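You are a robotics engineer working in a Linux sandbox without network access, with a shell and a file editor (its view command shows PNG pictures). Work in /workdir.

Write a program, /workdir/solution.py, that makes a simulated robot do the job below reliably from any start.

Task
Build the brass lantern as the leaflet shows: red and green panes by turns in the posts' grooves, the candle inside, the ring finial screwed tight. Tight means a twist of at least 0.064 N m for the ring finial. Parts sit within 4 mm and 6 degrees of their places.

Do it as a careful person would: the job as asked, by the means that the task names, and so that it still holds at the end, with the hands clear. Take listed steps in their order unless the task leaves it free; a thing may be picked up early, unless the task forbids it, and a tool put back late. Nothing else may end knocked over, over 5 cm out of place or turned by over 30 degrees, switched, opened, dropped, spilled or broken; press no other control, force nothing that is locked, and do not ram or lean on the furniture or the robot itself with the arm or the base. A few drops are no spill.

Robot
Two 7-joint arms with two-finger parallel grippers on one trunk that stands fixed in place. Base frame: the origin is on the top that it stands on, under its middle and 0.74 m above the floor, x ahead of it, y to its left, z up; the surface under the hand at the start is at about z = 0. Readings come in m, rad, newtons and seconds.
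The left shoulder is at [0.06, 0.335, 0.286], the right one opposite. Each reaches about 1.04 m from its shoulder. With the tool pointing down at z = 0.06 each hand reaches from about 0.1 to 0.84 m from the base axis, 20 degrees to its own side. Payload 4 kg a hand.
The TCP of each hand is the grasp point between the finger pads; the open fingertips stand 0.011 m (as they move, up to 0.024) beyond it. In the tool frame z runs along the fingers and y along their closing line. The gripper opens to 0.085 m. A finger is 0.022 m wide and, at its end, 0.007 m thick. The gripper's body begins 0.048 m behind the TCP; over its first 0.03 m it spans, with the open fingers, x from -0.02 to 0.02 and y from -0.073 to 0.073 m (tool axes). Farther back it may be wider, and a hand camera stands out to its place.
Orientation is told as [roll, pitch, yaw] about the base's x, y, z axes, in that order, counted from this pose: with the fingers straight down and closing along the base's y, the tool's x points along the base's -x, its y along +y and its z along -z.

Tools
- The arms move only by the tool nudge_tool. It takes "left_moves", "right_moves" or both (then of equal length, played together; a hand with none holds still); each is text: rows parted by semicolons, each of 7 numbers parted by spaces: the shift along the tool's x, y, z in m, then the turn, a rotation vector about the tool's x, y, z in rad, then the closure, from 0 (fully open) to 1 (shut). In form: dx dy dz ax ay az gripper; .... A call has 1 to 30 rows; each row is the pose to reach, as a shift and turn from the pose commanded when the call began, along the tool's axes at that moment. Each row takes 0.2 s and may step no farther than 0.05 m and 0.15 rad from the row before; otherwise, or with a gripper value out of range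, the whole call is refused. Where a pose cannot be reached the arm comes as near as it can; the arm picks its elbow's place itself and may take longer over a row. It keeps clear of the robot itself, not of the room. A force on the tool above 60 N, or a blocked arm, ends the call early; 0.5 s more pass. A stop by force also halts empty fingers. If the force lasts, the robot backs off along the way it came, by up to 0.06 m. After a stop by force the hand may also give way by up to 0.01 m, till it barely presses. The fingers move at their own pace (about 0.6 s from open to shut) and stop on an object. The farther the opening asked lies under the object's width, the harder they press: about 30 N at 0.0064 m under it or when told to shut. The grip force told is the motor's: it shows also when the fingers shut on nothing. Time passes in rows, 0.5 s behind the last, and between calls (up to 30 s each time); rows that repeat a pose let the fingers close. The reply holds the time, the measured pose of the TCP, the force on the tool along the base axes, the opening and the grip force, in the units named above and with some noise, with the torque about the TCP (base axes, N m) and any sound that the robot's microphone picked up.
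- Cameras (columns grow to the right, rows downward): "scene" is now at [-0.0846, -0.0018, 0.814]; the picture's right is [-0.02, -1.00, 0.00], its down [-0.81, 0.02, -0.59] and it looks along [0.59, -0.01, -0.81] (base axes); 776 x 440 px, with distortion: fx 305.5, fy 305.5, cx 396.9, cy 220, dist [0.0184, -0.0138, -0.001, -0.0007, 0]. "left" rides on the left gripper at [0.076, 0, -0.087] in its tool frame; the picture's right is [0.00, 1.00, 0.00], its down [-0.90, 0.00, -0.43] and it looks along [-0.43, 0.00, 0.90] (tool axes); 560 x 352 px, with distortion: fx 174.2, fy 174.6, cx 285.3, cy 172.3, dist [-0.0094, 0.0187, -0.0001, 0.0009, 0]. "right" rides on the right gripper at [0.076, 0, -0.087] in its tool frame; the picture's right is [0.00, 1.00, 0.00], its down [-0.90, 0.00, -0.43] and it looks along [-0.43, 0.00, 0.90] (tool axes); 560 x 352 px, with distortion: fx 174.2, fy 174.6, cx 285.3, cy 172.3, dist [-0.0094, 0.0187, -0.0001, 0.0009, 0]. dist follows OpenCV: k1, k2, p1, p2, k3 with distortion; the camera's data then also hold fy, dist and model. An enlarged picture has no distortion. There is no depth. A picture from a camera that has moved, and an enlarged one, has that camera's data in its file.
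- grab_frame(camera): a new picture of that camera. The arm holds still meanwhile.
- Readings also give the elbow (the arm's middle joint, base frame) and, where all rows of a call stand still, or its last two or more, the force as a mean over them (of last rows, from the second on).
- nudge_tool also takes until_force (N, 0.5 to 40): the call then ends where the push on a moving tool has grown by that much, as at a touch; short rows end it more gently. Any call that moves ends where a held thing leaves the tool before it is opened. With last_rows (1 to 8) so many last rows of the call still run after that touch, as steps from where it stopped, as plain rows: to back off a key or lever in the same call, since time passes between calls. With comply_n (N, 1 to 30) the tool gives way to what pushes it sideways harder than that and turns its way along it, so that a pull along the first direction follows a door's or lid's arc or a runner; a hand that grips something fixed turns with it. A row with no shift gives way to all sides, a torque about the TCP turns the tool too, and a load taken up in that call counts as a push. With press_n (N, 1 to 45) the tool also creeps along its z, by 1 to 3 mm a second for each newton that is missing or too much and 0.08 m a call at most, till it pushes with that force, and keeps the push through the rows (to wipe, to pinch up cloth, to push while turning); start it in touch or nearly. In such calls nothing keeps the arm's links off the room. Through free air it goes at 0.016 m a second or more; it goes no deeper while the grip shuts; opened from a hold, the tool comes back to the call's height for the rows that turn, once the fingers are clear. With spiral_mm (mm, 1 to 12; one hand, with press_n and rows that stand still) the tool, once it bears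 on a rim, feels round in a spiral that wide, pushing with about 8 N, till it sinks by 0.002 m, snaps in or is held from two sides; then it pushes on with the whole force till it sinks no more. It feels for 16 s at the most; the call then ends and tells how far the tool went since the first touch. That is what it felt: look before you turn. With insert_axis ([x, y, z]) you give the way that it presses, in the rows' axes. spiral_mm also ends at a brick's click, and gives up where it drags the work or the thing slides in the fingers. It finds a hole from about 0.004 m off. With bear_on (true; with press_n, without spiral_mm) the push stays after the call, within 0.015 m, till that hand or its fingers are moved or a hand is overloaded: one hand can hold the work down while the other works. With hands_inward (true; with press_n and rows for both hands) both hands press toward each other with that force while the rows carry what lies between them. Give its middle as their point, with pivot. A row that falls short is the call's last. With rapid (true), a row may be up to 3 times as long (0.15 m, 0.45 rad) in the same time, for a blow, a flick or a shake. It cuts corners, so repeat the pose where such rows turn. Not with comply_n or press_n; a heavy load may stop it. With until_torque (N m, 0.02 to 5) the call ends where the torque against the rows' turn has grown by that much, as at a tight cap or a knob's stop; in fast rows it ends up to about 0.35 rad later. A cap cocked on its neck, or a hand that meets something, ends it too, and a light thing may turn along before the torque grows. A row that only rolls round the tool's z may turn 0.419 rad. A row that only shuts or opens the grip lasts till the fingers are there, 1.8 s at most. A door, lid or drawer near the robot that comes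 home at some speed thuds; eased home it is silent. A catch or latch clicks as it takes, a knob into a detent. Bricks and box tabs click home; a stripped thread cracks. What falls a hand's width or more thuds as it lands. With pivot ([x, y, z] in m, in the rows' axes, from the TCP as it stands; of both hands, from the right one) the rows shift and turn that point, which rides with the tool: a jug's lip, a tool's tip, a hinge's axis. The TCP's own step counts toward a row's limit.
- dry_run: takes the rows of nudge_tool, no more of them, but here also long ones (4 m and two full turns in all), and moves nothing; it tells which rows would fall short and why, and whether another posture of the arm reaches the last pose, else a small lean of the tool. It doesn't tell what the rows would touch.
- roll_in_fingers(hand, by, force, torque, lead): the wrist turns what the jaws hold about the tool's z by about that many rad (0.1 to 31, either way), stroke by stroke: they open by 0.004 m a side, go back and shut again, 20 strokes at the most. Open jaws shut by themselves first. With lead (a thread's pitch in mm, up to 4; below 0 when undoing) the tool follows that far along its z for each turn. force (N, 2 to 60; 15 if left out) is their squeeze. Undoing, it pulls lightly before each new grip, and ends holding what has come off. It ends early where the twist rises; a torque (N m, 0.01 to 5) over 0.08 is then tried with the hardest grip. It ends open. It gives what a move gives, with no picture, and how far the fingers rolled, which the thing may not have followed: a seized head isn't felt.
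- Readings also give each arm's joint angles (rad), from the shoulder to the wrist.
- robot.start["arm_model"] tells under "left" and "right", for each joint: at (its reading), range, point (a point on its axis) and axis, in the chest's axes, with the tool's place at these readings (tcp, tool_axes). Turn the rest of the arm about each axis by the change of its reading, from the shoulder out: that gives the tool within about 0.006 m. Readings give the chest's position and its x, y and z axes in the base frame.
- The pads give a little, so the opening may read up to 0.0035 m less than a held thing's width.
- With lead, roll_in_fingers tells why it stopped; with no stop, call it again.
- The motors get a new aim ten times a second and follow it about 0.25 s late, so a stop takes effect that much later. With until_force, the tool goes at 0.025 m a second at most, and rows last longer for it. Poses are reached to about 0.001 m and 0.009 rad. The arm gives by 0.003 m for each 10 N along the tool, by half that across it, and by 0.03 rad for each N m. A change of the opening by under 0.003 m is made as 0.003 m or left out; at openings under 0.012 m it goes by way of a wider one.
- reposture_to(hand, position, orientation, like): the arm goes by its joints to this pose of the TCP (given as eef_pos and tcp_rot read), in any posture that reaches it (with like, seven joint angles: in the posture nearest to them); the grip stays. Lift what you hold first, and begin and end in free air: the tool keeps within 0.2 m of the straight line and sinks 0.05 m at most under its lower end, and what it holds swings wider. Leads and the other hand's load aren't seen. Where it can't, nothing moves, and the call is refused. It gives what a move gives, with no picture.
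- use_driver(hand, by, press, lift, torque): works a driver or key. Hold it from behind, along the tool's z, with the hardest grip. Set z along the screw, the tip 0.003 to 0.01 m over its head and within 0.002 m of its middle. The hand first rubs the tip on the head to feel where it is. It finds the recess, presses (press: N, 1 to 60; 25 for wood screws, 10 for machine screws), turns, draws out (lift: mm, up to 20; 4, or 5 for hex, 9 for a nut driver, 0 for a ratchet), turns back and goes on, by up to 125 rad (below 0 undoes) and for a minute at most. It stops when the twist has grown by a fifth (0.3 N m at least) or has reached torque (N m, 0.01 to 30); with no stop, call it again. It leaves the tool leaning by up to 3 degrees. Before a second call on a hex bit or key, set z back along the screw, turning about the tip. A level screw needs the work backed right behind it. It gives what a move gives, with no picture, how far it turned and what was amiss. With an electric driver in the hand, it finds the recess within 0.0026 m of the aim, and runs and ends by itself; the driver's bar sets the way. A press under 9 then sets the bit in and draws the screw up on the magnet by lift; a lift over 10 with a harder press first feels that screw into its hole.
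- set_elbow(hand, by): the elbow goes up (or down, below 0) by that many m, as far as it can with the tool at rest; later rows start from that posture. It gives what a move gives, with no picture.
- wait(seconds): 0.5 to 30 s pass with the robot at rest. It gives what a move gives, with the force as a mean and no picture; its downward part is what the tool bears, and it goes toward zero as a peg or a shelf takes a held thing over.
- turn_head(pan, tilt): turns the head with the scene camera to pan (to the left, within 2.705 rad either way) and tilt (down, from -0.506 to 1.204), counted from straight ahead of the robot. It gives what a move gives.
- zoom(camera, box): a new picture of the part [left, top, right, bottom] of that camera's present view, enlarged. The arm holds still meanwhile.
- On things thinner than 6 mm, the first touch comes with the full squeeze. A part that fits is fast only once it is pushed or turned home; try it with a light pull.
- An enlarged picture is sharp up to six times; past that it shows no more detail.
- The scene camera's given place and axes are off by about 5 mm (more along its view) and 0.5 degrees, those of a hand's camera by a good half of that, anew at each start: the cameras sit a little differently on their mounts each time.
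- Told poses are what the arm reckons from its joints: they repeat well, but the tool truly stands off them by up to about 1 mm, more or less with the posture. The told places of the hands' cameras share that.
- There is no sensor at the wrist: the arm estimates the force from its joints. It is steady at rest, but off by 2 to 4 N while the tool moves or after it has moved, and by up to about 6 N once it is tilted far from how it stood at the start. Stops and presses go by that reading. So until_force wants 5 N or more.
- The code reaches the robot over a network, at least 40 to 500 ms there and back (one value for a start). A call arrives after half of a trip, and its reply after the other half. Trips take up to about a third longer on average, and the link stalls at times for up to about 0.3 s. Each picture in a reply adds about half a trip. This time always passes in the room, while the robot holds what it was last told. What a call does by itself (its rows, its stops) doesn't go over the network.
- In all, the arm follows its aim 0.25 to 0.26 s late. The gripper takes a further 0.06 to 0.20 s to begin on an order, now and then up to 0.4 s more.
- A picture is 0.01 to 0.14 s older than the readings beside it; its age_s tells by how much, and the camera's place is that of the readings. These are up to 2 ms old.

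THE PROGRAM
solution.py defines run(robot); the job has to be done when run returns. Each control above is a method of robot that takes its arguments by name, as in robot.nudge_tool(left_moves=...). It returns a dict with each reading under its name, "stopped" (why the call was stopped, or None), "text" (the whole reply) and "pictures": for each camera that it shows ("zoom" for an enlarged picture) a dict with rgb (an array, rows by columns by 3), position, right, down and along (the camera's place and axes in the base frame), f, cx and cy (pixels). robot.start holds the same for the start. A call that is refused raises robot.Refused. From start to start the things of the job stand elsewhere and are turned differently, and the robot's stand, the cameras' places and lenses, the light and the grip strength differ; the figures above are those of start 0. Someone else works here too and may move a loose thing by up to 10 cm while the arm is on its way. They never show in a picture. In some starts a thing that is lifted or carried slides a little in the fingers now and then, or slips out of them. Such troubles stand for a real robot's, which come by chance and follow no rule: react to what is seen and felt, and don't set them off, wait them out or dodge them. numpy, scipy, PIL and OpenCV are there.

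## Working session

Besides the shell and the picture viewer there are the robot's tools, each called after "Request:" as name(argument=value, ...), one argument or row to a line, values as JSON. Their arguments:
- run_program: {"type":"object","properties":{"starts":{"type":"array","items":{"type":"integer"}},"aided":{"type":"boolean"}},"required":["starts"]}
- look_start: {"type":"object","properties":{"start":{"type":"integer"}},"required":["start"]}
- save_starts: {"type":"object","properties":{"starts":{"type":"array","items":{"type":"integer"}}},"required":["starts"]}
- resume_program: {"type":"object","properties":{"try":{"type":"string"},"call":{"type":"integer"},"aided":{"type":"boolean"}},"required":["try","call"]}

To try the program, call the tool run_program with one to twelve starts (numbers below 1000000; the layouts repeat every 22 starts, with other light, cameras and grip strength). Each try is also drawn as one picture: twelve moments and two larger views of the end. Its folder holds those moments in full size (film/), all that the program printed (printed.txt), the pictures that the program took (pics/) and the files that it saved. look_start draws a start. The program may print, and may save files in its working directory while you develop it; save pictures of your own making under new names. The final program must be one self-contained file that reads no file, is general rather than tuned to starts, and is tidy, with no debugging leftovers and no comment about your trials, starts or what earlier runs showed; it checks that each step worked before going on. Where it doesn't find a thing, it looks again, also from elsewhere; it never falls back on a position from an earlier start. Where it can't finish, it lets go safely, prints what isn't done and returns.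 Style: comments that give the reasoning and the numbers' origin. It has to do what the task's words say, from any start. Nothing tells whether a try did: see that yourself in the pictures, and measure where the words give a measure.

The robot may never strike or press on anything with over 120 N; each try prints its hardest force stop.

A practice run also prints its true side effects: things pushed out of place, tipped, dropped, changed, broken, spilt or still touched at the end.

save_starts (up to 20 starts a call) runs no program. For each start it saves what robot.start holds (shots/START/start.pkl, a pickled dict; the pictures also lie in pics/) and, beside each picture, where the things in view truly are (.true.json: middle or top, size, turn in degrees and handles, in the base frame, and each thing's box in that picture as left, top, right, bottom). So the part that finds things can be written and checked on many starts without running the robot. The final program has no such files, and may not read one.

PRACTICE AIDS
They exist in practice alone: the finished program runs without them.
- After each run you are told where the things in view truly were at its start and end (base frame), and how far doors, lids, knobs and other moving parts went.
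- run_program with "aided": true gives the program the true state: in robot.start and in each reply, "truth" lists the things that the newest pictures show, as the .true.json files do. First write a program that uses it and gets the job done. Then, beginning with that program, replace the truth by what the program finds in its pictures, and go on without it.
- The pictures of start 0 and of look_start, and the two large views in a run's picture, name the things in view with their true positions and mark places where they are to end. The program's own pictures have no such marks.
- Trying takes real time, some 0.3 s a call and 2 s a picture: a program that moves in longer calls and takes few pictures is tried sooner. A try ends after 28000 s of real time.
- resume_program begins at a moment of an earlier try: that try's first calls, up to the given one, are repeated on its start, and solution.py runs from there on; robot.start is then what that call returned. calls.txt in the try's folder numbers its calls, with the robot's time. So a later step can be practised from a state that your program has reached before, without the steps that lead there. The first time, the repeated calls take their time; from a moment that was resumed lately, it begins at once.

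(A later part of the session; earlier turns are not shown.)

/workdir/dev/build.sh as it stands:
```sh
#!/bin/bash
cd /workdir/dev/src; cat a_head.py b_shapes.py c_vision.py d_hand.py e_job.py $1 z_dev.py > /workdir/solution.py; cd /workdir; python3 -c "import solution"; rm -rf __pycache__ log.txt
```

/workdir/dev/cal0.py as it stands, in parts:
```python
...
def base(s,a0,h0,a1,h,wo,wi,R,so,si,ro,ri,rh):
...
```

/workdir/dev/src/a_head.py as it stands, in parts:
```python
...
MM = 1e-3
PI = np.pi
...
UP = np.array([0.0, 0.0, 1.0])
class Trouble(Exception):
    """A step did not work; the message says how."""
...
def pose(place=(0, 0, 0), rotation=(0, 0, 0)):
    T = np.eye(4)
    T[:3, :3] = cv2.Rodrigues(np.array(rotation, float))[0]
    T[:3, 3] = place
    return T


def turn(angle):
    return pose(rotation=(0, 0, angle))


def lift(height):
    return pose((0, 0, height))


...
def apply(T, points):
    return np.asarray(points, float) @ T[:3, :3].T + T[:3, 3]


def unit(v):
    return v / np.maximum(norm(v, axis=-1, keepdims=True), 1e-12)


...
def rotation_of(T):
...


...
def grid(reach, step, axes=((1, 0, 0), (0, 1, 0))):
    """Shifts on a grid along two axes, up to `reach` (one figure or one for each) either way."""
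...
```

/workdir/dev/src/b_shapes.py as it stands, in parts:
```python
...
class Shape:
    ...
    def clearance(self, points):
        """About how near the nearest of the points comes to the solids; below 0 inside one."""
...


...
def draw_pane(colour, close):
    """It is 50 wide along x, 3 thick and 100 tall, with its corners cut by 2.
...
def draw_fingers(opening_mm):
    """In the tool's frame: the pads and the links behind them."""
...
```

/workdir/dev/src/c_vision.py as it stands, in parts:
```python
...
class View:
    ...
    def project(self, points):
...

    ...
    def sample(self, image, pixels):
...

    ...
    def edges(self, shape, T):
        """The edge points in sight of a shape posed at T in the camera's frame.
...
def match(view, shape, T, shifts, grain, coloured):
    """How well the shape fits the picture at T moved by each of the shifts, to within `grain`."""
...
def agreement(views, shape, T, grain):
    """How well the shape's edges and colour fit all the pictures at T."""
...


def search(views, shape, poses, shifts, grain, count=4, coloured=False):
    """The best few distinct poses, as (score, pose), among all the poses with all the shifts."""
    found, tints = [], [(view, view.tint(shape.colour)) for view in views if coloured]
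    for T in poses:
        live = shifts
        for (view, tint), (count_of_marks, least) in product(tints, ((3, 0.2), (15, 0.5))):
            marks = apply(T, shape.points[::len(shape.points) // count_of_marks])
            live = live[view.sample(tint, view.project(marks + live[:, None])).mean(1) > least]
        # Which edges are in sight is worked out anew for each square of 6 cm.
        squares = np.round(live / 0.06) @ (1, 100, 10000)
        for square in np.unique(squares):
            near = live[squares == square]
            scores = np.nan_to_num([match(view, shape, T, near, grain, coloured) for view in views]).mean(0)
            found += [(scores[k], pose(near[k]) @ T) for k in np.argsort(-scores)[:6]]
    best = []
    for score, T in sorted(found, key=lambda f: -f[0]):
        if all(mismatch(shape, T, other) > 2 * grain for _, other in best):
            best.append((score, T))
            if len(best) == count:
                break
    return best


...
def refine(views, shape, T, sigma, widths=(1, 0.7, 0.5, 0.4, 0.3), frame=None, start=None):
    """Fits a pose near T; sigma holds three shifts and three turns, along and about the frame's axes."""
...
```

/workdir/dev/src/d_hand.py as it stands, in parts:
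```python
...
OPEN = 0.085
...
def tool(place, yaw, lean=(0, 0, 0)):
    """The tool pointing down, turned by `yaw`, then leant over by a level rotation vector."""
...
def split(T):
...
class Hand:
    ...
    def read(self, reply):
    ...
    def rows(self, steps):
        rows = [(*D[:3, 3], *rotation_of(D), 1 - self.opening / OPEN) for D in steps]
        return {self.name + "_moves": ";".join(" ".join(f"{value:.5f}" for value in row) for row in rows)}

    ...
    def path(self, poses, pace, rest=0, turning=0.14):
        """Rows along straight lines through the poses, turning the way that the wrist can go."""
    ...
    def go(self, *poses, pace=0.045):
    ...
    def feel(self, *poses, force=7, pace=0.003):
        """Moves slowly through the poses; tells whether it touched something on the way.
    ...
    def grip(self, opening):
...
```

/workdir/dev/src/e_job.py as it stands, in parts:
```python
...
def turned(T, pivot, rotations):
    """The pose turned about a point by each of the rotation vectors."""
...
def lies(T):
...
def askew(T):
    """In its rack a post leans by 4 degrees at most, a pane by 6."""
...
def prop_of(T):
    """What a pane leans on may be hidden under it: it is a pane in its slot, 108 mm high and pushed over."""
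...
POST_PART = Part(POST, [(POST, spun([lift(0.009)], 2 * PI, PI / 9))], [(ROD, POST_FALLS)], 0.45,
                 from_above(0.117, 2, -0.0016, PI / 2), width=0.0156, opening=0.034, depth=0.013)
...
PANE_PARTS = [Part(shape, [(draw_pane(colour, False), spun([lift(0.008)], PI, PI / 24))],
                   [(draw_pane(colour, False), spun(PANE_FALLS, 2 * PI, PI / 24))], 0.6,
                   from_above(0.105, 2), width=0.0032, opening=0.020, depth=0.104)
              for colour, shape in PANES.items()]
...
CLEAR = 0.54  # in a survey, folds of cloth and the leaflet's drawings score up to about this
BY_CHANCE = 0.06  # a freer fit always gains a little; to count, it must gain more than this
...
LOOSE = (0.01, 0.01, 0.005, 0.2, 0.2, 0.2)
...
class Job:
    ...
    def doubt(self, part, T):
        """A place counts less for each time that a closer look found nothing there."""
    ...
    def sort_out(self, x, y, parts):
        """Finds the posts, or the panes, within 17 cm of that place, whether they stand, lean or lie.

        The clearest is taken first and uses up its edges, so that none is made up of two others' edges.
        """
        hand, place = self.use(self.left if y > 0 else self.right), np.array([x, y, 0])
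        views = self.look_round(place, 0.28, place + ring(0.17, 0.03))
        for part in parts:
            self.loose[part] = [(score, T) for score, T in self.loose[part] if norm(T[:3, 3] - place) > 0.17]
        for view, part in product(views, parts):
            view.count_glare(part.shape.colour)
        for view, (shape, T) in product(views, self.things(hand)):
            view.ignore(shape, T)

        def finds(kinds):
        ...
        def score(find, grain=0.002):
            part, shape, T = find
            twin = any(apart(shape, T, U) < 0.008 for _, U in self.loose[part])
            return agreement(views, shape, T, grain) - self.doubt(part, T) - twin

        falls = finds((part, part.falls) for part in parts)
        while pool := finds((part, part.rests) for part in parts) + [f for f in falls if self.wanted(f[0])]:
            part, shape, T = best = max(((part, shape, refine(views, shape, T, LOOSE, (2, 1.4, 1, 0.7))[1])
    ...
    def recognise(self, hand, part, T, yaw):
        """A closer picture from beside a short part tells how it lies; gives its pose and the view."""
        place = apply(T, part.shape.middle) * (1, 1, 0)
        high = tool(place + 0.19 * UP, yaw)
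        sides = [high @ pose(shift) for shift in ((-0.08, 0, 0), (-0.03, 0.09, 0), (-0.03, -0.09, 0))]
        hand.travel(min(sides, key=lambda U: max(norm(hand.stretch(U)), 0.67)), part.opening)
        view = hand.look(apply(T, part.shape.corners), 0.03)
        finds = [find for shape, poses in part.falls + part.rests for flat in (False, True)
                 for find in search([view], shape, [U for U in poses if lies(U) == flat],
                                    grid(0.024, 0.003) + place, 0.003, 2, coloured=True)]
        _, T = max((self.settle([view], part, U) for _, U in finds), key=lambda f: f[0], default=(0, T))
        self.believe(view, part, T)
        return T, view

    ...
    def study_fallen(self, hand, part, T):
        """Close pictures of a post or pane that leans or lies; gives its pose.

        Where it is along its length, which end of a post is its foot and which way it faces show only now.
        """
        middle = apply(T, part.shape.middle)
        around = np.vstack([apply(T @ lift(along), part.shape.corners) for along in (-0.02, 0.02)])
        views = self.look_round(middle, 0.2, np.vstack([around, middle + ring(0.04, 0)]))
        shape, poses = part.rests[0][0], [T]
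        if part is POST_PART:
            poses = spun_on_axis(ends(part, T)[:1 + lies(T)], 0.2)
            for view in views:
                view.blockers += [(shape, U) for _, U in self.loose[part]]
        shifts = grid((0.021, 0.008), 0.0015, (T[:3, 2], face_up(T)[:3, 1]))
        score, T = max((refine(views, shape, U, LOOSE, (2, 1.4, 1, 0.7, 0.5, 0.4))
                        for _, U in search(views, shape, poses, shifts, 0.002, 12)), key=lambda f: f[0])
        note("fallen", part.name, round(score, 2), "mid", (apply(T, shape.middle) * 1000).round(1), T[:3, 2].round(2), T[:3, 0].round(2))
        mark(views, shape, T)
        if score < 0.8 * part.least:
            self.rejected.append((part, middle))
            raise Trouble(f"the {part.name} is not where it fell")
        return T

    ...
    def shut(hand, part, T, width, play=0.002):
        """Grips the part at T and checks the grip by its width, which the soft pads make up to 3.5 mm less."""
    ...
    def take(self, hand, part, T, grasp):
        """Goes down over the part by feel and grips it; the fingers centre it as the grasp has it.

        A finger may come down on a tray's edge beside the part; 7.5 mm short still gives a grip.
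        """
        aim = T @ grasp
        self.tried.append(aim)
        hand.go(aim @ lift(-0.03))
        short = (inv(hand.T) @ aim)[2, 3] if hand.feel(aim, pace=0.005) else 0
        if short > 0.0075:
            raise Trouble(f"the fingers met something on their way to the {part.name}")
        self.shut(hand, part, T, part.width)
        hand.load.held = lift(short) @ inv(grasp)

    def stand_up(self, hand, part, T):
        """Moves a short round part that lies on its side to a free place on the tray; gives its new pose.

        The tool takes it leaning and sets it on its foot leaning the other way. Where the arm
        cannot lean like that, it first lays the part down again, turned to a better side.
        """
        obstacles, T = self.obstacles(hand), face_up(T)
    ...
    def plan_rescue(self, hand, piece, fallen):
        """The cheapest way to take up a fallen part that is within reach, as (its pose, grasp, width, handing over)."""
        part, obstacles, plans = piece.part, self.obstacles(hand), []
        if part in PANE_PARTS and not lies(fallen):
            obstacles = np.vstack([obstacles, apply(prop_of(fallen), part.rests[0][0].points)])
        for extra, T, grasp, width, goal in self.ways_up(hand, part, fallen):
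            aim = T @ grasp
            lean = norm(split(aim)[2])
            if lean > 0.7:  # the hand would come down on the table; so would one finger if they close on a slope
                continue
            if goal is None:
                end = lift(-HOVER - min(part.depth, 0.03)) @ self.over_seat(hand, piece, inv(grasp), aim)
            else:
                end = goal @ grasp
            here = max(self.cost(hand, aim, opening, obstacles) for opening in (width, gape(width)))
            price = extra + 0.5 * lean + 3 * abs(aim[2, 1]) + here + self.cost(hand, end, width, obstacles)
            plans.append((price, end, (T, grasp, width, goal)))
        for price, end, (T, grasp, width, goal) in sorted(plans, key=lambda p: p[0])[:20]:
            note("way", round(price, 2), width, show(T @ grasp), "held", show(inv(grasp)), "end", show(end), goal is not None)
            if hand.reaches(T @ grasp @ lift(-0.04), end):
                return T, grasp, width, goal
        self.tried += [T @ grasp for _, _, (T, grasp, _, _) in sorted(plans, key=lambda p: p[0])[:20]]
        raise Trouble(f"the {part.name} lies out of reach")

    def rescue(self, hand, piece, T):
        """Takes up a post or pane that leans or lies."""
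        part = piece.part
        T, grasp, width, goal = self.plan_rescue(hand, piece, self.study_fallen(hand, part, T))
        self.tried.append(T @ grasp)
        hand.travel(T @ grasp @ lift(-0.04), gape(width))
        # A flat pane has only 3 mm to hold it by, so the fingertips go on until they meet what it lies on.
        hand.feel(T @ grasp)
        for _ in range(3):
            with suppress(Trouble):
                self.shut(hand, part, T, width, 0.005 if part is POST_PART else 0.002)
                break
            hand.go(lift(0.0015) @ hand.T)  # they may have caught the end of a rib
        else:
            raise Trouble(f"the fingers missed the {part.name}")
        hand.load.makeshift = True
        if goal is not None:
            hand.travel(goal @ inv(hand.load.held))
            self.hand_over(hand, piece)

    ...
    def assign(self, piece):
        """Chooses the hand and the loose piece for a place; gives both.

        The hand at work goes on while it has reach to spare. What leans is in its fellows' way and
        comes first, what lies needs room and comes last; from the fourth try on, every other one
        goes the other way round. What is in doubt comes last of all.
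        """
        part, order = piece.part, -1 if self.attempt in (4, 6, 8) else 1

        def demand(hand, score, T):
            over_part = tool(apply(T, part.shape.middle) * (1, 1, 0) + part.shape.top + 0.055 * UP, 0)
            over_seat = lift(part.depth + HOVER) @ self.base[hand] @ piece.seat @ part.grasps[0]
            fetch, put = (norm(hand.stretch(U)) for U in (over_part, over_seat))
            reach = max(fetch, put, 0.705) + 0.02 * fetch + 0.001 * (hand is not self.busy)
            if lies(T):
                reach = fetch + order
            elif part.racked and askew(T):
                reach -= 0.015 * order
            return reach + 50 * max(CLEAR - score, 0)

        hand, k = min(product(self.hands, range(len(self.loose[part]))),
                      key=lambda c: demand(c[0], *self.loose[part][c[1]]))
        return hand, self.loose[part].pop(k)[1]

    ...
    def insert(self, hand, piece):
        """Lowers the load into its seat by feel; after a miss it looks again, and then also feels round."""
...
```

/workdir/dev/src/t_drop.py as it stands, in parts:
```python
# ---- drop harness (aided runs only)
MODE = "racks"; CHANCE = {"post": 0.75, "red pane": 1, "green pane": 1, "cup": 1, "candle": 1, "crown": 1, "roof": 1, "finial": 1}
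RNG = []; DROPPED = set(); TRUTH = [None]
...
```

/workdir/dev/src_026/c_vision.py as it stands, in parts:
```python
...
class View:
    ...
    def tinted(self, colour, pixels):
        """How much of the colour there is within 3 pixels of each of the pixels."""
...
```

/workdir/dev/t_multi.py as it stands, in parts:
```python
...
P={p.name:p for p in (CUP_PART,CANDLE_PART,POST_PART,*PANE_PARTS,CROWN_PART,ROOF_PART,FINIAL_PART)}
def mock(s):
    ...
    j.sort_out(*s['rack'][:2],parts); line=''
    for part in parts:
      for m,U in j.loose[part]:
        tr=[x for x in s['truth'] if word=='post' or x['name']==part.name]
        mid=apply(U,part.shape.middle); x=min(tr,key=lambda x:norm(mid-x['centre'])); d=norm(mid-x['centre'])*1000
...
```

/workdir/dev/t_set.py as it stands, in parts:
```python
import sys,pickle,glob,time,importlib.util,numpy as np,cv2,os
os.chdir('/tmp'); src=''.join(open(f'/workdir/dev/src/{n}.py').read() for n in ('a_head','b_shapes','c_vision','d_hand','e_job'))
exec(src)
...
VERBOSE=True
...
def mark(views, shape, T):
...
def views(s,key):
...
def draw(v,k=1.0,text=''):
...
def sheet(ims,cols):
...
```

View /workdir/view/a.png

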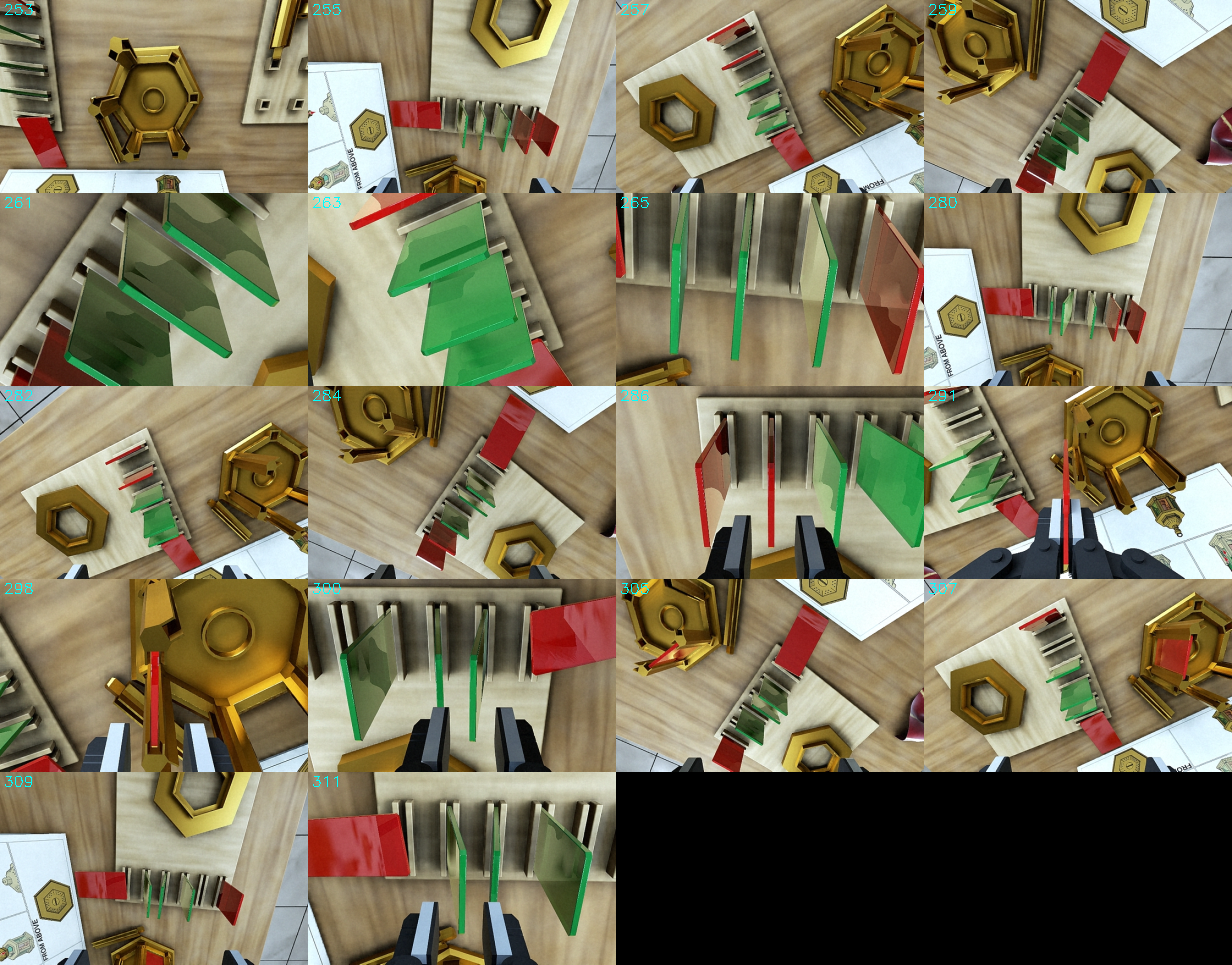

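```bash
cd /workdir; cat > dev/t_std.py <<'E'
exec(open('/workdir/dev/t_set.py').read())
CASES=[('029_start2',(150,152,154),101,[('red',.618,.233,0),('red',.584,.226,0),('green',.55,.219,0),('green',.515,.212,0),('green',.481,.205,6)]),
('029_start2',(204,206,208),101,[('red',.618,.233,0),('red',.584,.226,0),('green',.55,.219,0),('green',.515,.212,0)]),
('029_start8',(277,279,281),89,[('red',.62,.244,0),('red',.585,.244,0),('green',.55,.245,0),('green',.515,.245,0),('green',.48,.246,6)]),
('029_start16',(255,257,259),85,[('red',.608,.151,0),('red',.573,.155,0),('green',.539,.158,0),('green',.504,.161,0),('green',.466,.164,6)])]
def load(run,calls):
    S={p['call']:p for p in pickle.load(open(f'/workdir/runs/{run}/shots.pkl','rb'))}
    return views(dict(S=S,k=calls),'k')
if __name__=='__main__' and len(sys.argv)<2:
  ims=[]
  for run,calls,yaw,L in CASES:
    vs=load(run,calls); print(run)
    for c,x,y,t in L:
        sh=draw_pane(c,False); T=pose((x-0.002,y,0.008),(0,np.radians(t),0))@turn(np.radians(yaw))
        s,U=refine(vs,sh,T,LOOSE,(2,1.4,1,0.7)); mark(vs,sh,U)
        e=[match(v,sh,U,np.zeros((1,3)),0.002,False)[0] for v in vs]; m=[match(v,sh,U,np.zeros((1,3)),0.002,True)[0] for v in vs]
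        tint=[v.sample(v.tint(c),v.project(apply(U,sh.points[::len(sh.points)//15]))).mean() for v in vs]
        print(' ',c,round(s,2),(apply(U,sh.middle)*1000).round(0),U[:3,2].round(2),'edge',np.round(e,2),'all',np.round(m,2),np.mean(m).round(2),'tint',np.round(tint,2))
    ims+=[draw(v,0.75) for v in vs]
  sheet(ims,3)
E
python3 dev/t_std.py
```

```text
029_start2
  red 0.62 [617. 234.  56.] [-0.01 -0.02  1.  ] edge [0.84 0.79 0.87] all [0.79 0.71 0.82] 0.77 tint [0.87 0.66 0.56]
  red 0.52 [582. 227.  55.] [ 0.02 -0.03  1.  ] edge [0.83 0.76 0.53] all [0.68 0.6  0.41] 0.56 tint [0.54 0.31 0.25]
  green 0.55 [549. 219.  58.] [-0.01 -0.01  1.  ] edge [0.72 0.89 0.69] all [0.55 0.89 0.66] 0.7 tint [0.32 0.81 0.98]
  green 0.54 [514. 213.  58.] [ 0.01 -0.04  1.  ] edge [0.73 0.82 0.65] all [0.58 0.78 0.52] 0.63 tint [0.39 0.72 0.47]
  green 0.56 [486. 208.  59.] [0.05 0.02 1.  ] edge [0.79 0.72 0.75] all [0.46 0.6  0.34] 0.46 tint [0.15 0.51 0.08]
029_start2
  red 0.69 [617. 233.  57.] [-0.  0.  1.] edge [0.8  0.92 0.78] all [0.75 0.89 0.64] 0.76 tint [1.   0.9  0.58]
  red 0.66 [582. 226.  57.] [0.01 0.01 1.  ] edge [0.82 0.79 0.87] all [0.68 0.75 0.84] 0.75 tint [0.68 0.58 0.7 ]
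  green 0.63 [547. 219.  56.] [ 0.03 -0.02  1.  ] edge [0.82 0.78 0.79] all [0.5  0.8  0.66] 0.65 tint [0.49 1.   0.59]
  green 0.58 [516. 213.  58.] [0.06 0.02 1.  ] edge [0.74 0.77 0.7 ] all [0.61 0.7  0.6 ] 0.64 tint [0.31 0.99 0.47]
029_start8
  red 0.6 [617. 244.  57.] [0.04 0.   1.  ] edge [0.73 0.85 0.79] all [0.69 0.72 0.73] 0.71 tint [0.86 0.51 0.62]
  red 0.63 [584. 244.  57.] [-0.   -0.02  1.  ] edge [0.83 0.89 0.7 ] all [0.69 0.8  0.45] 0.64 tint [0.8  0.61 0.56]
  green 0.64 [547. 245.  58.] [ 0.02 -0.    1.  ] edge [0.78 0.88 0.71] all [0.57 0.92 0.68] 0.73 tint [0.29 0.94 0.96]
  green 0.61 [514. 245.  58.] [-0.01  0.    1.  ] edge [0.8  0.78 0.68] all [0.6  0.75 0.58] 0.64 tint [0.36 0.69 0.63]
  green 0.6 [482. 245.  58.] [0.12 0.   0.99] edge [0.78 0.83 0.72] all [0.53 0.76 0.53] 0.6 tint [0.32 0.68 0.39]
029_start16
  red 0.67 [604. 149.  57.] [-0.01  0.01  1.  ] edge [0.83 0.87 0.72] all [0.77 0.74 0.62] 0.71 tint [0.95 0.7  0.88]
  red 0.68 [568. 153.  57.] [ 0.01 -0.01  1.  ] edge [0.86 0.93 0.73] all [0.72 0.78 0.43] 0.64 tint [0.75 0.85 0.56]
  green 0.68 [534. 156.  58.] [-0.  0.  1.] edge [0.76 0.82 0.84] all [0.57 0.71 0.76] 0.68 tint [0.28 0.64 0.88]
  green 0.66 [501. 160.  58.] [-0.05 -0.01  1.  ] edge [0.69 0.86 0.87] all [0.54 0.74 0.68] 0.66 tint [0.38 0.59 0.79]
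  green 0.69 [468. 163.  57.] [0.11 0.   0.99] edge [0.84 0.87 0.9 ] all [0.62 0.82 0.67] 0.7 tint [0.33 0.75 0.55]
```

View /workdir/view/a.png

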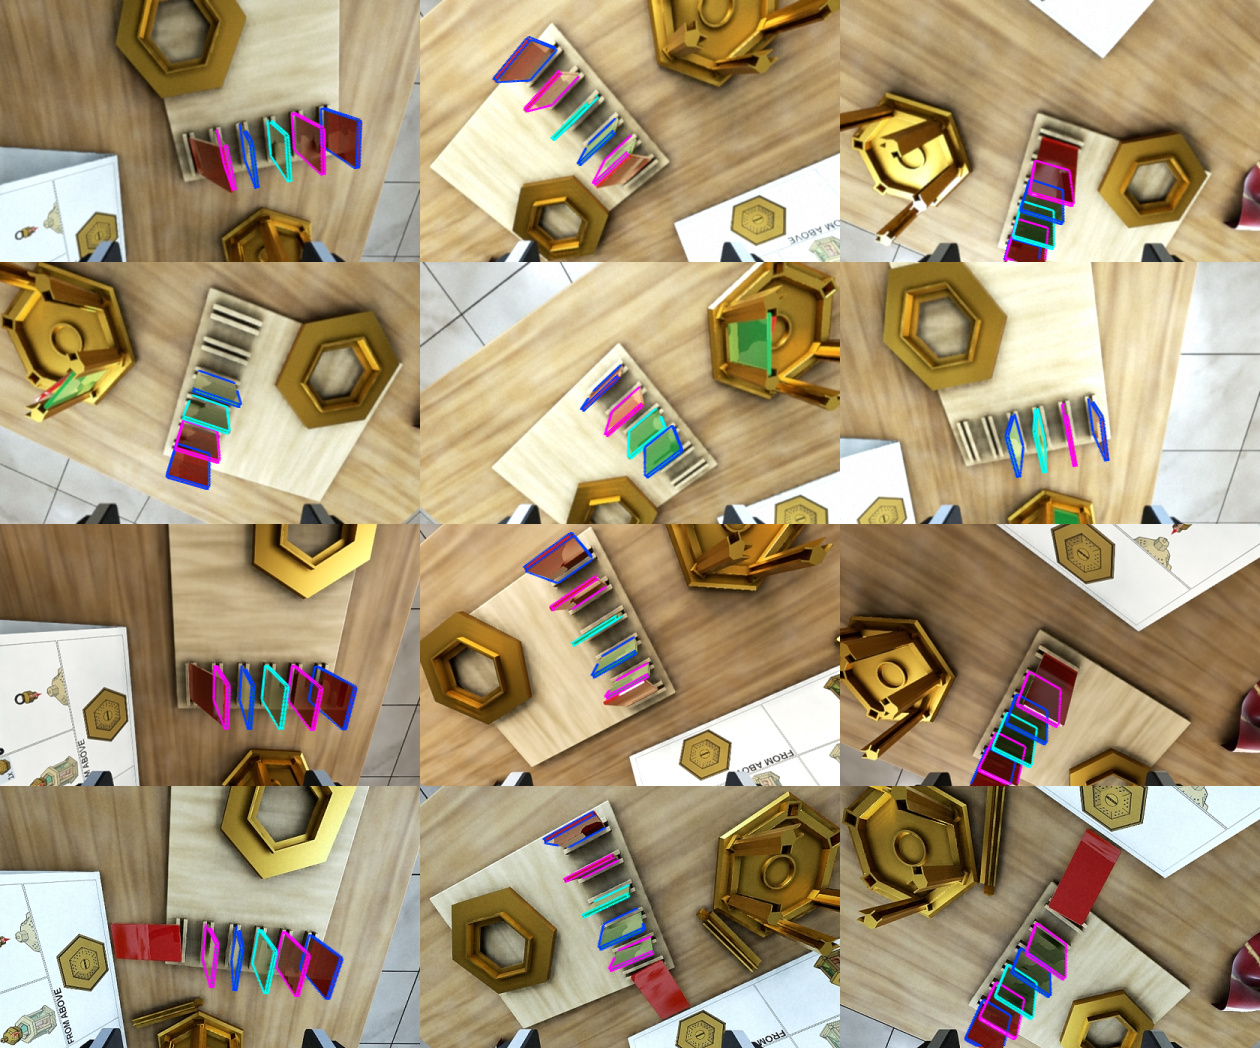

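```bash
cd /workdir; cp -r dev/src dev/src_029; cat > dev/ed.py <<'E'
def edit(name, *pairs):
    p='/workdir/dev/src/'+name+'.py'; s=open(p).read()
    for old,new in zip(pairs[::2],pairs[1::2]):
        assert s.count(old)==1,(s.count(old),old[:70]); s=s.replace(old,new)
    open(p,'w').write(s)
E
python3 - <<'E'
import sys; sys.path.insert(0,'/workdir/dev')
from ed import edit
edit('c_vision','''def search(views, shape, poses, shifts, grain, count=4, coloured=False):
''','''def tinted(tints, shape, T, shifts):
    """The shifts that have some of the shape's colour on its outline in each picture, and much in all.

    Few marks sift first, for speed. A pane seen at a glancing angle shows its colour on only a third of them.
    """
    for count, least in ((4, 0.1), (15, 0.2)):
        marks, total = apply(T, shape.points[::len(shape.points) // count]), np.zeros(len(shifts))
        for view, tint in tints:
            share = view.sample(tint, view.project(marks + shifts[:, None])).mean(1)
            shifts, total = shifts[share > least], (total + share)[share > least]
    return shifts[total >= 0.5 * len(tints)]


def search(views, shape, poses, shifts, grain, count=4, coloured=False):
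''','''        live = shifts
        for (view, tint), (count_of_marks, least) in product(tints, ((3, 0.2), (15, 0.5))):
            marks = apply(T, shape.points[::len(shape.points) // count_of_marks])
            live = live[view.sample(tint, view.project(marks + live[:, None])).mean(1) > least]
''','''        live = tinted(tints, shape, T, shifts)
''')
edit('d_hand','''        rows = [(*D[:3, 3], *rotation_of(D), 1 - self.opening / OPEN) for D in steps]
''','''        """The steps as the robot takes them. Past half a turn, the rotation vectors go on growing."""
        rows, last = [], np.zeros(3)
        for D in steps:
            short = rotation_of(D)
            last = min((short, short - 2 * PI * unit(short)), key=lambda rotation: norm(rotation - last))
            rows.append((*D[:3, 3], *last, 1 - self.opening / OPEN))
''')
edit('e_job','''        for part in parts:
            self.loose[part] = [(score, T) for score, T in self.loose[part] if norm(T[:3, 3] - place) > 0.17]
''','''        known = [(part, (part.falls if askew(T) else part.rests)[0][0], U)
                 for part in parts for _, T in self.loose[part] if norm(T[:3, 3] - place) < 0.17
                 for U in turned(T, T[:3, 3], grid((0.11, 0), 0.05, T[:3, :2].T))]
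        for part in parts:
            self.loose[part] = [(score, T) for score, T in self.loose[part] if norm(T[:3, 3] - place) >= 0.17]
''','''            return agreement(views, shape, T, grain) - self.doubt(part, T) - twin

        falls = finds((part, part.falls) for part in parts)
''','''            return agreement(views, shape, T, grain) - self.doubt(part, T) - twin + BY_CHANCE * (not askew(T))

        falls = known + finds((part, part.falls) for part in parts)
''','''        The clearest is taken first and uses up its edges, so that none is made up of two others' edges.
''','''        The clearest is taken first and uses up its edges, so that none is made up of two others' edges.
        Most will stand as they stood, so those poses are tried too, and standing counts a little extra.
''','''        if score < 0.8 * part.least:
            self.rejected.append((part, middle))''','''        if score < part.least * (0.8 if part is POST_PART else 1):  # a post may lie half hidden
            self.rejected.append((part, middle))''',
'''        A finger may come down on a tray's edge beside the part; 7.5 mm short still gives a grip.
        """
        aim = T @ grasp
        self.tried.append(aim)
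        hand.go(aim @ lift(-0.03))
        short = (inv(hand.T) @ aim)[2, 3] if hand.feel(aim, pace=0.005) else 0
        if short > 0.0075:
            raise Trouble(f"the fingers met something on their way to the {part.name}")
        self.shut(hand, part, T, part.width)
''','''        A finger may come down on a tray's edge beside the part; 7.5 mm short still gives a grip.
        If it comes down on a neighbour that leans over, it goes in to one side and nudges that away.
        """
        aim = T @ grasp
        self.tried.append(aim)
        for aside in (0, 0.0065, -0.0065)[:1 + 2 * part.racked]:
            beside = aim @ pose((0, aside, 0))
            hand.go(hand.T @ lift(-0.015 * bool(aside)), beside @ lift(-0.03))
            short = (inv(hand.T) @ aim)[2, 3] if hand.feel(beside, pace=0.005) else 0
            if short < 0.0075:
                break
        else:
            raise Trouble(f"the fingers met something on their way to the {part.name}")
        if aside:
            hand.go(aim @ lift(-short), pace=0.003)
        self.shut(hand, part, T, part.width)
''','''        part, obstacles, plans = piece.part, self.obstacles(hand), []
        if part in PANE_PARTS and not lies(fallen):
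            obstacles = np.vstack([obstacles, apply(prop_of(fallen), part.rests[0][0].points)])
''','''        part, obstacles, prop, plans = piece.part, self.obstacles(hand), [], []
        if part in PANE_PARTS and not lies(fallen):
            prop = apply(prop_of(fallen), part.rests[0][0].points)
            obstacles = np.vstack([obstacles, prop])
''','''            if lean > 0.7:  # the hand would come down on the table; so would one finger if they close on a slope
                continue
''','''            if lean > 0.7:  # the hand would come down on the table
                continue
            if len(prop) and draw_fingers(round(width / MM)).clearance(apply(inv(aim), prop)) < 0.005:
                continue  # the prop would come along
''','''        T, grasp, width, goal = self.plan_rescue(hand, piece, self.study_fallen(hand, part, T))
''','''        T, grasp, width, goal = self.plan_rescue(hand, piece, T)
''','''        if part.racked and askew(T):
            return self.rescue(hand, piece, T)
''','''        if part.racked and askew(T) and askew(T := self.study_fallen(hand, part, T)):
            return self.rescue(hand, piece, T)
''','''        The hand at work goes on while it has reach to spare. What leans is in its fellows' way and
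        comes first, what lies needs room and comes last; from the fourth try on, every other one
        goes the other way round. What is in doubt comes last of all.
        """
        part, order = piece.part, -1 if self.attempt in (4, 6, 8) else 1
''','''        The hand at work goes on while it has reach to spare, and what has been tried before waits.
        What leans is in its fellows' way and comes first. What lies needs room, so it comes last,
        unless it is nearer to the lantern than to its fellows. From the fourth try on, every other
        one goes the other way round. What is in doubt comes last of all.
        """
        part, order = piece.part, -1 if self.attempt in (4, 6, 8) else 1
        fellows = [T for _, T in self.loose[part] if not lies(T)]
''','''            over_part = tool(apply(T, part.shape.middle) * (1, 1, 0) + part.shape.top + 0.055 * UP, 0)
''','''            place = apply(T, part.shape.middle) * (1, 1, 0)
            over_part = tool(place + part.shape.top + 0.055 * UP, 0)
''','''                reach = fetch + order
            elif part.racked and askew(T):
                reach -= 0.015 * order
            return reach + 50 * max(CLEAR - score, 0)
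''','''                room = norm(place - self.base[hand][:3, 3]) - 0.06
                reach = fetch + order * (1 if any(norm(place - U[:3, 3]) < room for U in fellows) else -1)
            elif part.racked and askew(T):
                reach -= 0.015 * order
            tries = sum(norm((U[:3, 3] - place)[:2]) < 0.02 for U in self.tried)
            return reach + 0.005 * tries ** 2 + 50 * max(CLEAR - score, 0)
''')
E
cat >> dev/t_std.py <<'E'
if len(sys.argv)>1:
  sys.argv=['','pane']; exec(open('/workdir/dev/t_multi.py').read().split("ims=[]; VERBOSE")[0].split('\n',1)[1])
  for run,calls,yaw,L in CASES:
    for seeds in (0,1):
      vs=load(run,calls); s=dict(hand='left',base=pose((0.56,0.03,0)),others={},holders=[],word='pane'); j=mock(s); j.look_round=lambda *a:vs; t=time.time()
      if seeds:
        for c,x,y,_ in L: j.loose[P[c+' pane']].append((0.7,pose((x-0.002,y,0.008))@turn(np.radians(yaw))))
      print(run,seeds,[(c[0],x) for c,x,y,t in L]); j.sort_out(0.47,L[-1][2],PANE_PARTS); print(round(time.time()-t),flush=True)
E
sed -i 's/^MODE = "racks"/MODE = "smalls"/' dev/src/t_drop.py; dev/build.sh t_drop.py; python3 dev/t_std.py x 2>&1 | cut -c1-110
```

```text
Still running in the background as job /tmp/bash_jobs.1000/2d49219ab5b7 (pid 8520).
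```

```bash
cat /tmp/bash_jobs.1000/2d49219ab5b7/stdout /tmp/bash_jobs.1000/2d49219ab5b7/stderr
```

```text
(no output)
```

Request:
run_program(
  starts=[1,6,9,12],
  aided=true,
)

```text
start 1: the program ran to its end; ended at 963 s after 446 calls; force stops 9, the hardest at 77 N; side effects: none; picture: runs/030_start1/film.png
truly, at the start (base frame, m): lantern base middle [0.544, -0.047, 0.013], turned -153.0 degrees; grooved post middle [0.451, -0.31, 0.067], turned 0.0 degrees; grooved post middle [0.451, -0.257, 0.067], turned 0.0 degrees; grooved post middle [0.451, -0.204, 0.067], turned 0.0 degrees; grooved post middle [0.507, -0.31, 0.067], turned 0.0 degrees; grooved post middle [0.507, -0.257, 0.067], turned 0.0 degrees; grooved post middle [0.507, -0.204, 0.067], turned 0.0 degrees; red pane middle [0.604, 0.124, 0.058], turned 76.0 degrees; green pane middle [0.536, 0.14, 0.058], turned 76.0 degrees; red pane middle [0.57, 0.132, 0.058], turned 76.0 degrees; green pane middle [0.468, 0.157, 0.058], turned 76.0 degrees; red pane middle [0.434, 0.165, 0.058], turned 76.0 degrees; green pane middle [0.502, 0.149, 0.058], turned 76.0 degrees; candle cup middle [0.678, -0.426, 0.014], turned 152.0 degrees; lantern candle middle [0.611, -0.289, 0.039], turned 56.0 degrees; lantern crown middle [0.588, 0.345, 0.022], turned 177.0 degrees
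truly, at the end (base frame, m): lantern base middle [0.544, -0.047, 0.013], turned -153.0 degrees; grooved post middle [0.449, -0.3, 0.067], turned 1.0 degrees; grooved post middle [0.448, -0.247, 0.067], turned 1.0 degrees; grooved post middle [0.447, -0.194, 0.067], turned 1.0 degrees; grooved post middle [0.505, -0.299, 0.067], turned 1.0 degrees; grooved post middle [0.504, -0.246, 0.067], turned 1.0 degrees; grooved post middle [0.503, -0.193, 0.067], turned 1.0 degrees; red pane middle [0.604, 0.124, 0.058], turned 76.0 degrees; green pane middle [0.536, 0.14, 0.058], turned 76.0 degrees; red pane middle [0.57, 0.132, 0.058], turned 76.0 degrees; green pane middle [0.468, 0.157, 0.058], turned 76.0 degrees; red pane middle [0.434, 0.165, 0.058], turned 76.0 degrees; green pane middle [0.502, 0.149, 0.058], turned 76.0 degrees; candle cup middle [0.609, -0.226, 0.022], turned -113.0 degrees; lantern candle middle [0.546, -0.233, 0.019], turned 116.0 degrees; lantern crown middle [0.587, 0.345, 0.022], turned -179.0 degrees
Trouble: the finial slipped out of the fingers.
Trouble: the finial lies on its side.
Trouble: the fingers met something on their way to the finial.
Trouble: the cup slipped out of the fingers.
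Trouble: the candle is not where it was seen.
Trouble: the right hand was stopped: stopped in row 11 (right hand): the force on the tool passed its limit at 62 N (the readings are from after the stop); the commanded pose is now the measured one.
Trouble: the right hand was stopped: stopped in row 11 (right hand): the force on the tool passed its limit at 60 N (the readings are from after the stop); the commanded pose is now the measured one.
Trouble: the right hand was stopped: stopped in row 11 (right hand): the force on the tool passed its limit at 61 N (the readings are from after the stop); the commanded pose is now the measured one.
Trouble: the right hand was stopped: stopped in row 11 (right hand): the force on the tool passed its limit at 60 N (the readings are from after the stop); the commanded pose is now the measured one.
Trouble: the right hand was stopped: stopped in row 3 (right hand): the force on the tool passed its limit at 60 N (the readings are from after the stop); the commanded pose is now the measured one.
Trouble: the right hand was stopped: stopped in row 3 (right hand): the force on the tool passed its limit at 67 N (the readings are from after the stop); the commanded pose is now the measured one.
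Trouble: the right hand was stopped: stopped in row 1 (right hand): the force on the tool passed its limit at 77 N (the readings are from after the stop); the commanded pose is now the measured one.
Trouble: the right hand was stopped: stopped in row 11 (right hand): the force on the tool passed its limit at 62 N (the readings are from after the stop); the commanded pose is now the measured one.
Trouble: the right hand was stopped: stopped in row 3 (right hand): the force on the tool passed its limit at 60 N (the readings are from after the stop); the commanded pose is now the measured one.
Trouble: the roof slipped out of the fingers.
Trouble: the crown slipped out of the fingers.
Trouble: the right hand cannot reach its aim.
Trouble: the roof slipped out of the fingers.

start 6: the program ran to its end; ended at 676 s after 349 calls; force stops 0; side effects: none; picture: runs/030_start6/film.png
truly, at the start (base frame, m): lantern base middle [0.576, 0.072, 0.013], turned -168.0 degrees; grooved post middle [0.451, -0.21, 0.067], turned 0.0 degrees; grooved post middle [0.45, -0.157, 0.067], turned 0.0 degrees; grooved post middle [0.45, -0.104, 0.067], turned 0.0 degrees; grooved post middle [0.507, -0.21, 0.067], turned 0.0 degrees; grooved post middle [0.506, -0.157, 0.067], turned 0.0 degrees; grooved post middle [0.506, -0.104, 0.067], turned 0.0 degrees; red pane middle [0.613, 0.236, 0.058], turned 88.0 degrees; green pane middle [0.543, 0.239, 0.058], turned 88.0 degrees; red pane middle [0.578, 0.238, 0.058], turned 88.0 degrees; green pane middle [0.473, 0.241, 0.058], turned 88.0 degrees; red pane middle [0.438, 0.242, 0.058], turned 88.0 degrees; green pane middle [0.508, 0.24, 0.058], turned 88.0 degrees; candle cup middle [0.633, -0.28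, 0.022], turned -152.0 degrees; lantern candle middle [0.572, -0.202, 0.039], turned -143.0 degrees; lantern crown middle [0.627, 0.391, 0.022], turned -140.0 degrees
truly, at the end (base frame, m): lantern base middle [0.576, 0.072, 0.013], turned -168.0 degrees; grooved post middle [0.451, -0.21, 0.067], turned 0.0 degrees; grooved post middle [0.45, -0.157, 0.067], turned 0.0 degrees; grooved post middle [0.45, -0.104, 0.067], turned 0.0 degrees; grooved post middle [0.507, -0.21, 0.067], turned 0.0 degrees; grooved post middle [0.506, -0.157, 0.067], turned 0.0 degrees; grooved post middle [0.506, -0.104, 0.067], turned 0.0 degrees; red pane middle [0.613, 0.236, 0.058], turned 88.0 degrees; green pane middle [0.543, 0.239, 0.058], turned 88.0 degrees; red pane middle [0.578, 0.238, 0.058], turned 88.0 degrees; green pane middle [0.473, 0.241, 0.058], turned 88.0 degrees; red pane middle [0.438, 0.242, 0.058], turned 88.0 degrees; green pane middle [0.508, 0.24, 0.058], turned 88.0 degrees; candle cup middle [0.63, -0.276, 0.022], turned -142.0 degrees; lantern candle middle [0.575, -0.196, 0.039], turned -143.0 degrees; lantern crown middle [0.631, 0.389, 0.022], turned -140.0 degrees
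Trouble: the finial is not where it was seen.
Trouble: the fingers met something on their way to the finial.
Trouble: the fingers met something on their way to the finial.
Trouble: the fingers met something on their way to the finial.
Trouble: the finial slipped out of the fingers.
Trouble: the cup slipped out of the fingers.
Trouble: the candle slipped out of the fingers.
Trouble: the roof slipped out of the fingers.
Trouble: the crown slipped out of the fingers.
Trouble: the cup slipped out of the fingers.
Trouble: the roof slipped out of the fingers.

start 9: the program ran to its end; ended at 731 s after 393 calls; force stops 0; side effects: none; picture: runs/030_start9/film.png
truly, at the start (base frame, m): lantern base middle [0.424, -0.001, 0.013], turned 31.0 degrees; grooved post middle [0.401, -0.26, 0.067], turned 0.0 degrees; grooved post middle [0.401, -0.207, 0.067], turned 0.0 degrees; grooved post middle [0.4, -0.154, 0.067], turned 0.0 degrees; grooved post middle [0.457, -0.26, 0.067], turned 0.0 degrees; grooved post middle [0.457, -0.207, 0.067], turned 0.0 degrees; grooved post middle [0.456, -0.154, 0.067], turned 0.0 degrees; red pane middle [0.567, 0.237, 0.058], turned 91.0 degrees; green pane middle [0.497, 0.236, 0.058], turned 91.0 degrees; red pane middle [0.532, 0.237, 0.058], turned 91.0 degrees; green pane middle [0.427, 0.235, 0.058], turned 91.0 degrees; red pane middle [0.392, 0.235, 0.058], turned 91.0 degrees; green pane middle [0.462, 0.236, 0.058], turned 91.0 degrees; candle cup middle [0.533, -0.423, 0.014], turned -172.0 degrees; lantern candle middle [0.52, -0.237, 0.039], turned -168.0 degrees; lantern crown middle [0.547, 0.401, 0.022], turned -72.0 degrees
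truly, at the end (base frame, m): lantern base middle [0.424, -0.001, 0.013], turned 31.0 degrees; grooved post middle [0.4, -0.26, 0.067], turned 0.0 degrees; grooved post middle [0.4, -0.207, 0.067], turned 0.0 degrees; grooved post middle [0.4, -0.154, 0.067], turned 0.0 degrees; grooved post middle [0.456, -0.26, 0.067], turned 0.0 degrees; grooved post middle [0.456, -0.207, 0.067], turned 0.0 degrees; grooved post middle [0.456, -0.154, 0.067], turned 0.0 degrees; red pane middle [0.567, 0.237, 0.058], turned 91.0 degrees; green pane middle [0.497, 0.236, 0.058], turned 91.0 degrees; red pane middle [0.532, 0.237, 0.058], turned 91.0 degrees; green pane middle [0.427, 0.235, 0.058], turned 91.0 degrees; red pane middle [0.392, 0.235, 0.058], turned 91.0 degrees; green pane middle [0.462, 0.236, 0.058], turned 91.0 degrees; candle cup middle [0.532, -0.358, 0.022], turned -123.0 degrees; lantern candle middle [0.518, -0.232, 0.039], turned -168.0 degrees; lantern crown middle [0.545, 0.401, 0.022], turned -72.0 degrees
Trouble: the finial slipped out of the fingers.
Trouble: the finial lies on its side.
Trouble: the cup slipped out of the fingers.
Trouble: the candle slipped out of the fingers.
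Trouble: the roof slipped out of the fingers.
Trouble: the crown slipped out of the fingers.
Trouble: the cup slipped out of the fingers.
Trouble: the cup is not where it was seen.
Trouble: the cup is not where it was seen.
Trouble: the cup is not where it was seen.
Trouble: the cup is not where it was seen.
Trouble: the cup is not where it was seen.
Trouble: the cup is not where it was seen.
Trouble: the cup is not where it was seen.
Trouble: the cup is not where it was seen.
Trouble: the cup is not where it was seen.
Trouble: the roof slipped out of the fingers.

start 12: the program ran to its end; ended at 952 s after 412 calls; force stops 9, the hardest at 84 N; side effects: child tee was pushed out of place; picture: runs/030_start12/film.png
truly, at the start (base frame, m): lantern base middle [0.483, 0.014, 0.013], turned -137.0 degrees; grooved post middle [0.401, -0.26, 0.067], turned 0.0 degrees; grooved post middle [0.401, -0.207, 0.067], turned 0.0 degrees; grooved post middle [0.4, -0.154, 0.067], turned 0.0 degrees; grooved post middle [0.457, -0.26, 0.067], turned 0.0 degrees; grooved post middle [0.457, -0.207, 0.067], turned 0.0 degrees; grooved post middle [0.456, -0.154, 0.067], turned 0.0 degrees; red pane middle [0.564, 0.191, 0.058], turned 92.0 degrees; green pane middle [0.494, 0.189, 0.058], turned 92.0 degrees; red pane middle [0.529, 0.19, 0.058], turned 92.0 degrees; green pane middle [0.424, 0.187, 0.058], turned 92.0 degrees; red pane middle [0.389, 0.186, 0.058], turned 92.0 degrees; green pane middle [0.459, 0.188, 0.058], turned 92.0 degrees; candle cup middle [0.574, -0.425, 0.014], turned -177.0 degrees; lantern candle middle [0.545, -0.28, 0.039], turned 90.0 degrees; lantern crown middle [0.469, 0.402, 0.022], turned -91.0 degrees
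truly, at the end (base frame, m): lantern base middle [0.483, 0.014, 0.013], turned -137.0 degrees; grooved post middle [0.402, -0.259, 0.067], turned 0.0 degrees; grooved post middle [0.402, -0.207, 0.067], turned 0.0 degrees; grooved post middle [0.402, -0.154, 0.067], turned 0.0 degrees; grooved post middle [0.459, -0.259, 0.067], turned 0.0 degrees; grooved post middle [0.458, -0.206, 0.067], turned 0.0 degrees; grooved post middle [0.458, -0.153, 0.067], turned 0.0 degrees; red pane middle [0.564, 0.191, 0.058], turned 92.0 degrees; green pane middle [0.494, 0.189, 0.058], turned 92.0 degrees; red pane middle [0.529, 0.19, 0.058], turned 92.0 degrees; green pane middle [0.424, 0.187, 0.058], turned 92.0 degrees; red pane middle [0.389, 0.186, 0.058], turned 92.0 degrees; green pane middle [0.459, 0.188, 0.058], turned 92.0 degrees; candle cup middle [0.515, -0.321, 0.028], turned 164.0 degrees; lantern candle middle [0.55, -0.284, 0.039], turned 76.0 degrees; lantern crown middle [0.475, 0.405, 0.022], turned -90.0 degrees
Trouble: the finial slipped out of the fingers.
Trouble: the right hand was stopped: stopped in row 23 (right hand): the force on the tool passed its limit at 60 N (the readings are from after the stop); the commanded pose is now the measured one.
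Trouble: the right hand was stopped: stopped in row 23 (right hand): the force on the tool passed its limit at 70 N (the readings are from after the stop); the commanded pose is now the measured one.
Trouble: the right hand was stopped: stopped in row 23 (right hand): the force on the tool passed its limit at 60 N (the readings are from after the stop); the commanded pose is now the measured one.
Trouble: the right hand was stopped: stopped in row 23 (right hand): the force on the tool passed its limit at 60 N (the readings are from after the stop); the commanded pose is now the measured one.
Trouble: the right hand was stopped: stopped in row 23 (right hand): the force on the tool passed its limit at 70 N (the readings are from after the stop); the commanded pose is now the measured one.
Trouble: the right hand was stopped: stopped in row 13 (right hand): the force on the tool passed its limit at 72 N (the readings are from after the stop); the commanded pose is now the measured one.
Trouble: the right hand was stopped: stopped in row 13 (right hand): the force on the tool passed its limit at 70 N (the readings are from after the stop); the commanded pose is now the measured one.
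Trouble: the right hand was stopped: stopped in row 13 (right hand): the force on the tool passed its limit at 84 N (the readings are from after the stop); the commanded pose is now the measured one.
Trouble: the right hand was stopped: stopped in row 13 (right hand): the force on the tool passed its limit at 60 N (the readings are from after the stop); the commanded pose is now the measured one.
Trouble: the cup slipped out of the fingers.
Trouble: the candle slipped out of the fingers.
Trouble: the roof slipped out of the fingers.
Trouble: the crown slipped out of the fingers.
Trouble: the cup slipped out of the fingers.
Trouble: the roof slipped out of the fingers.
```

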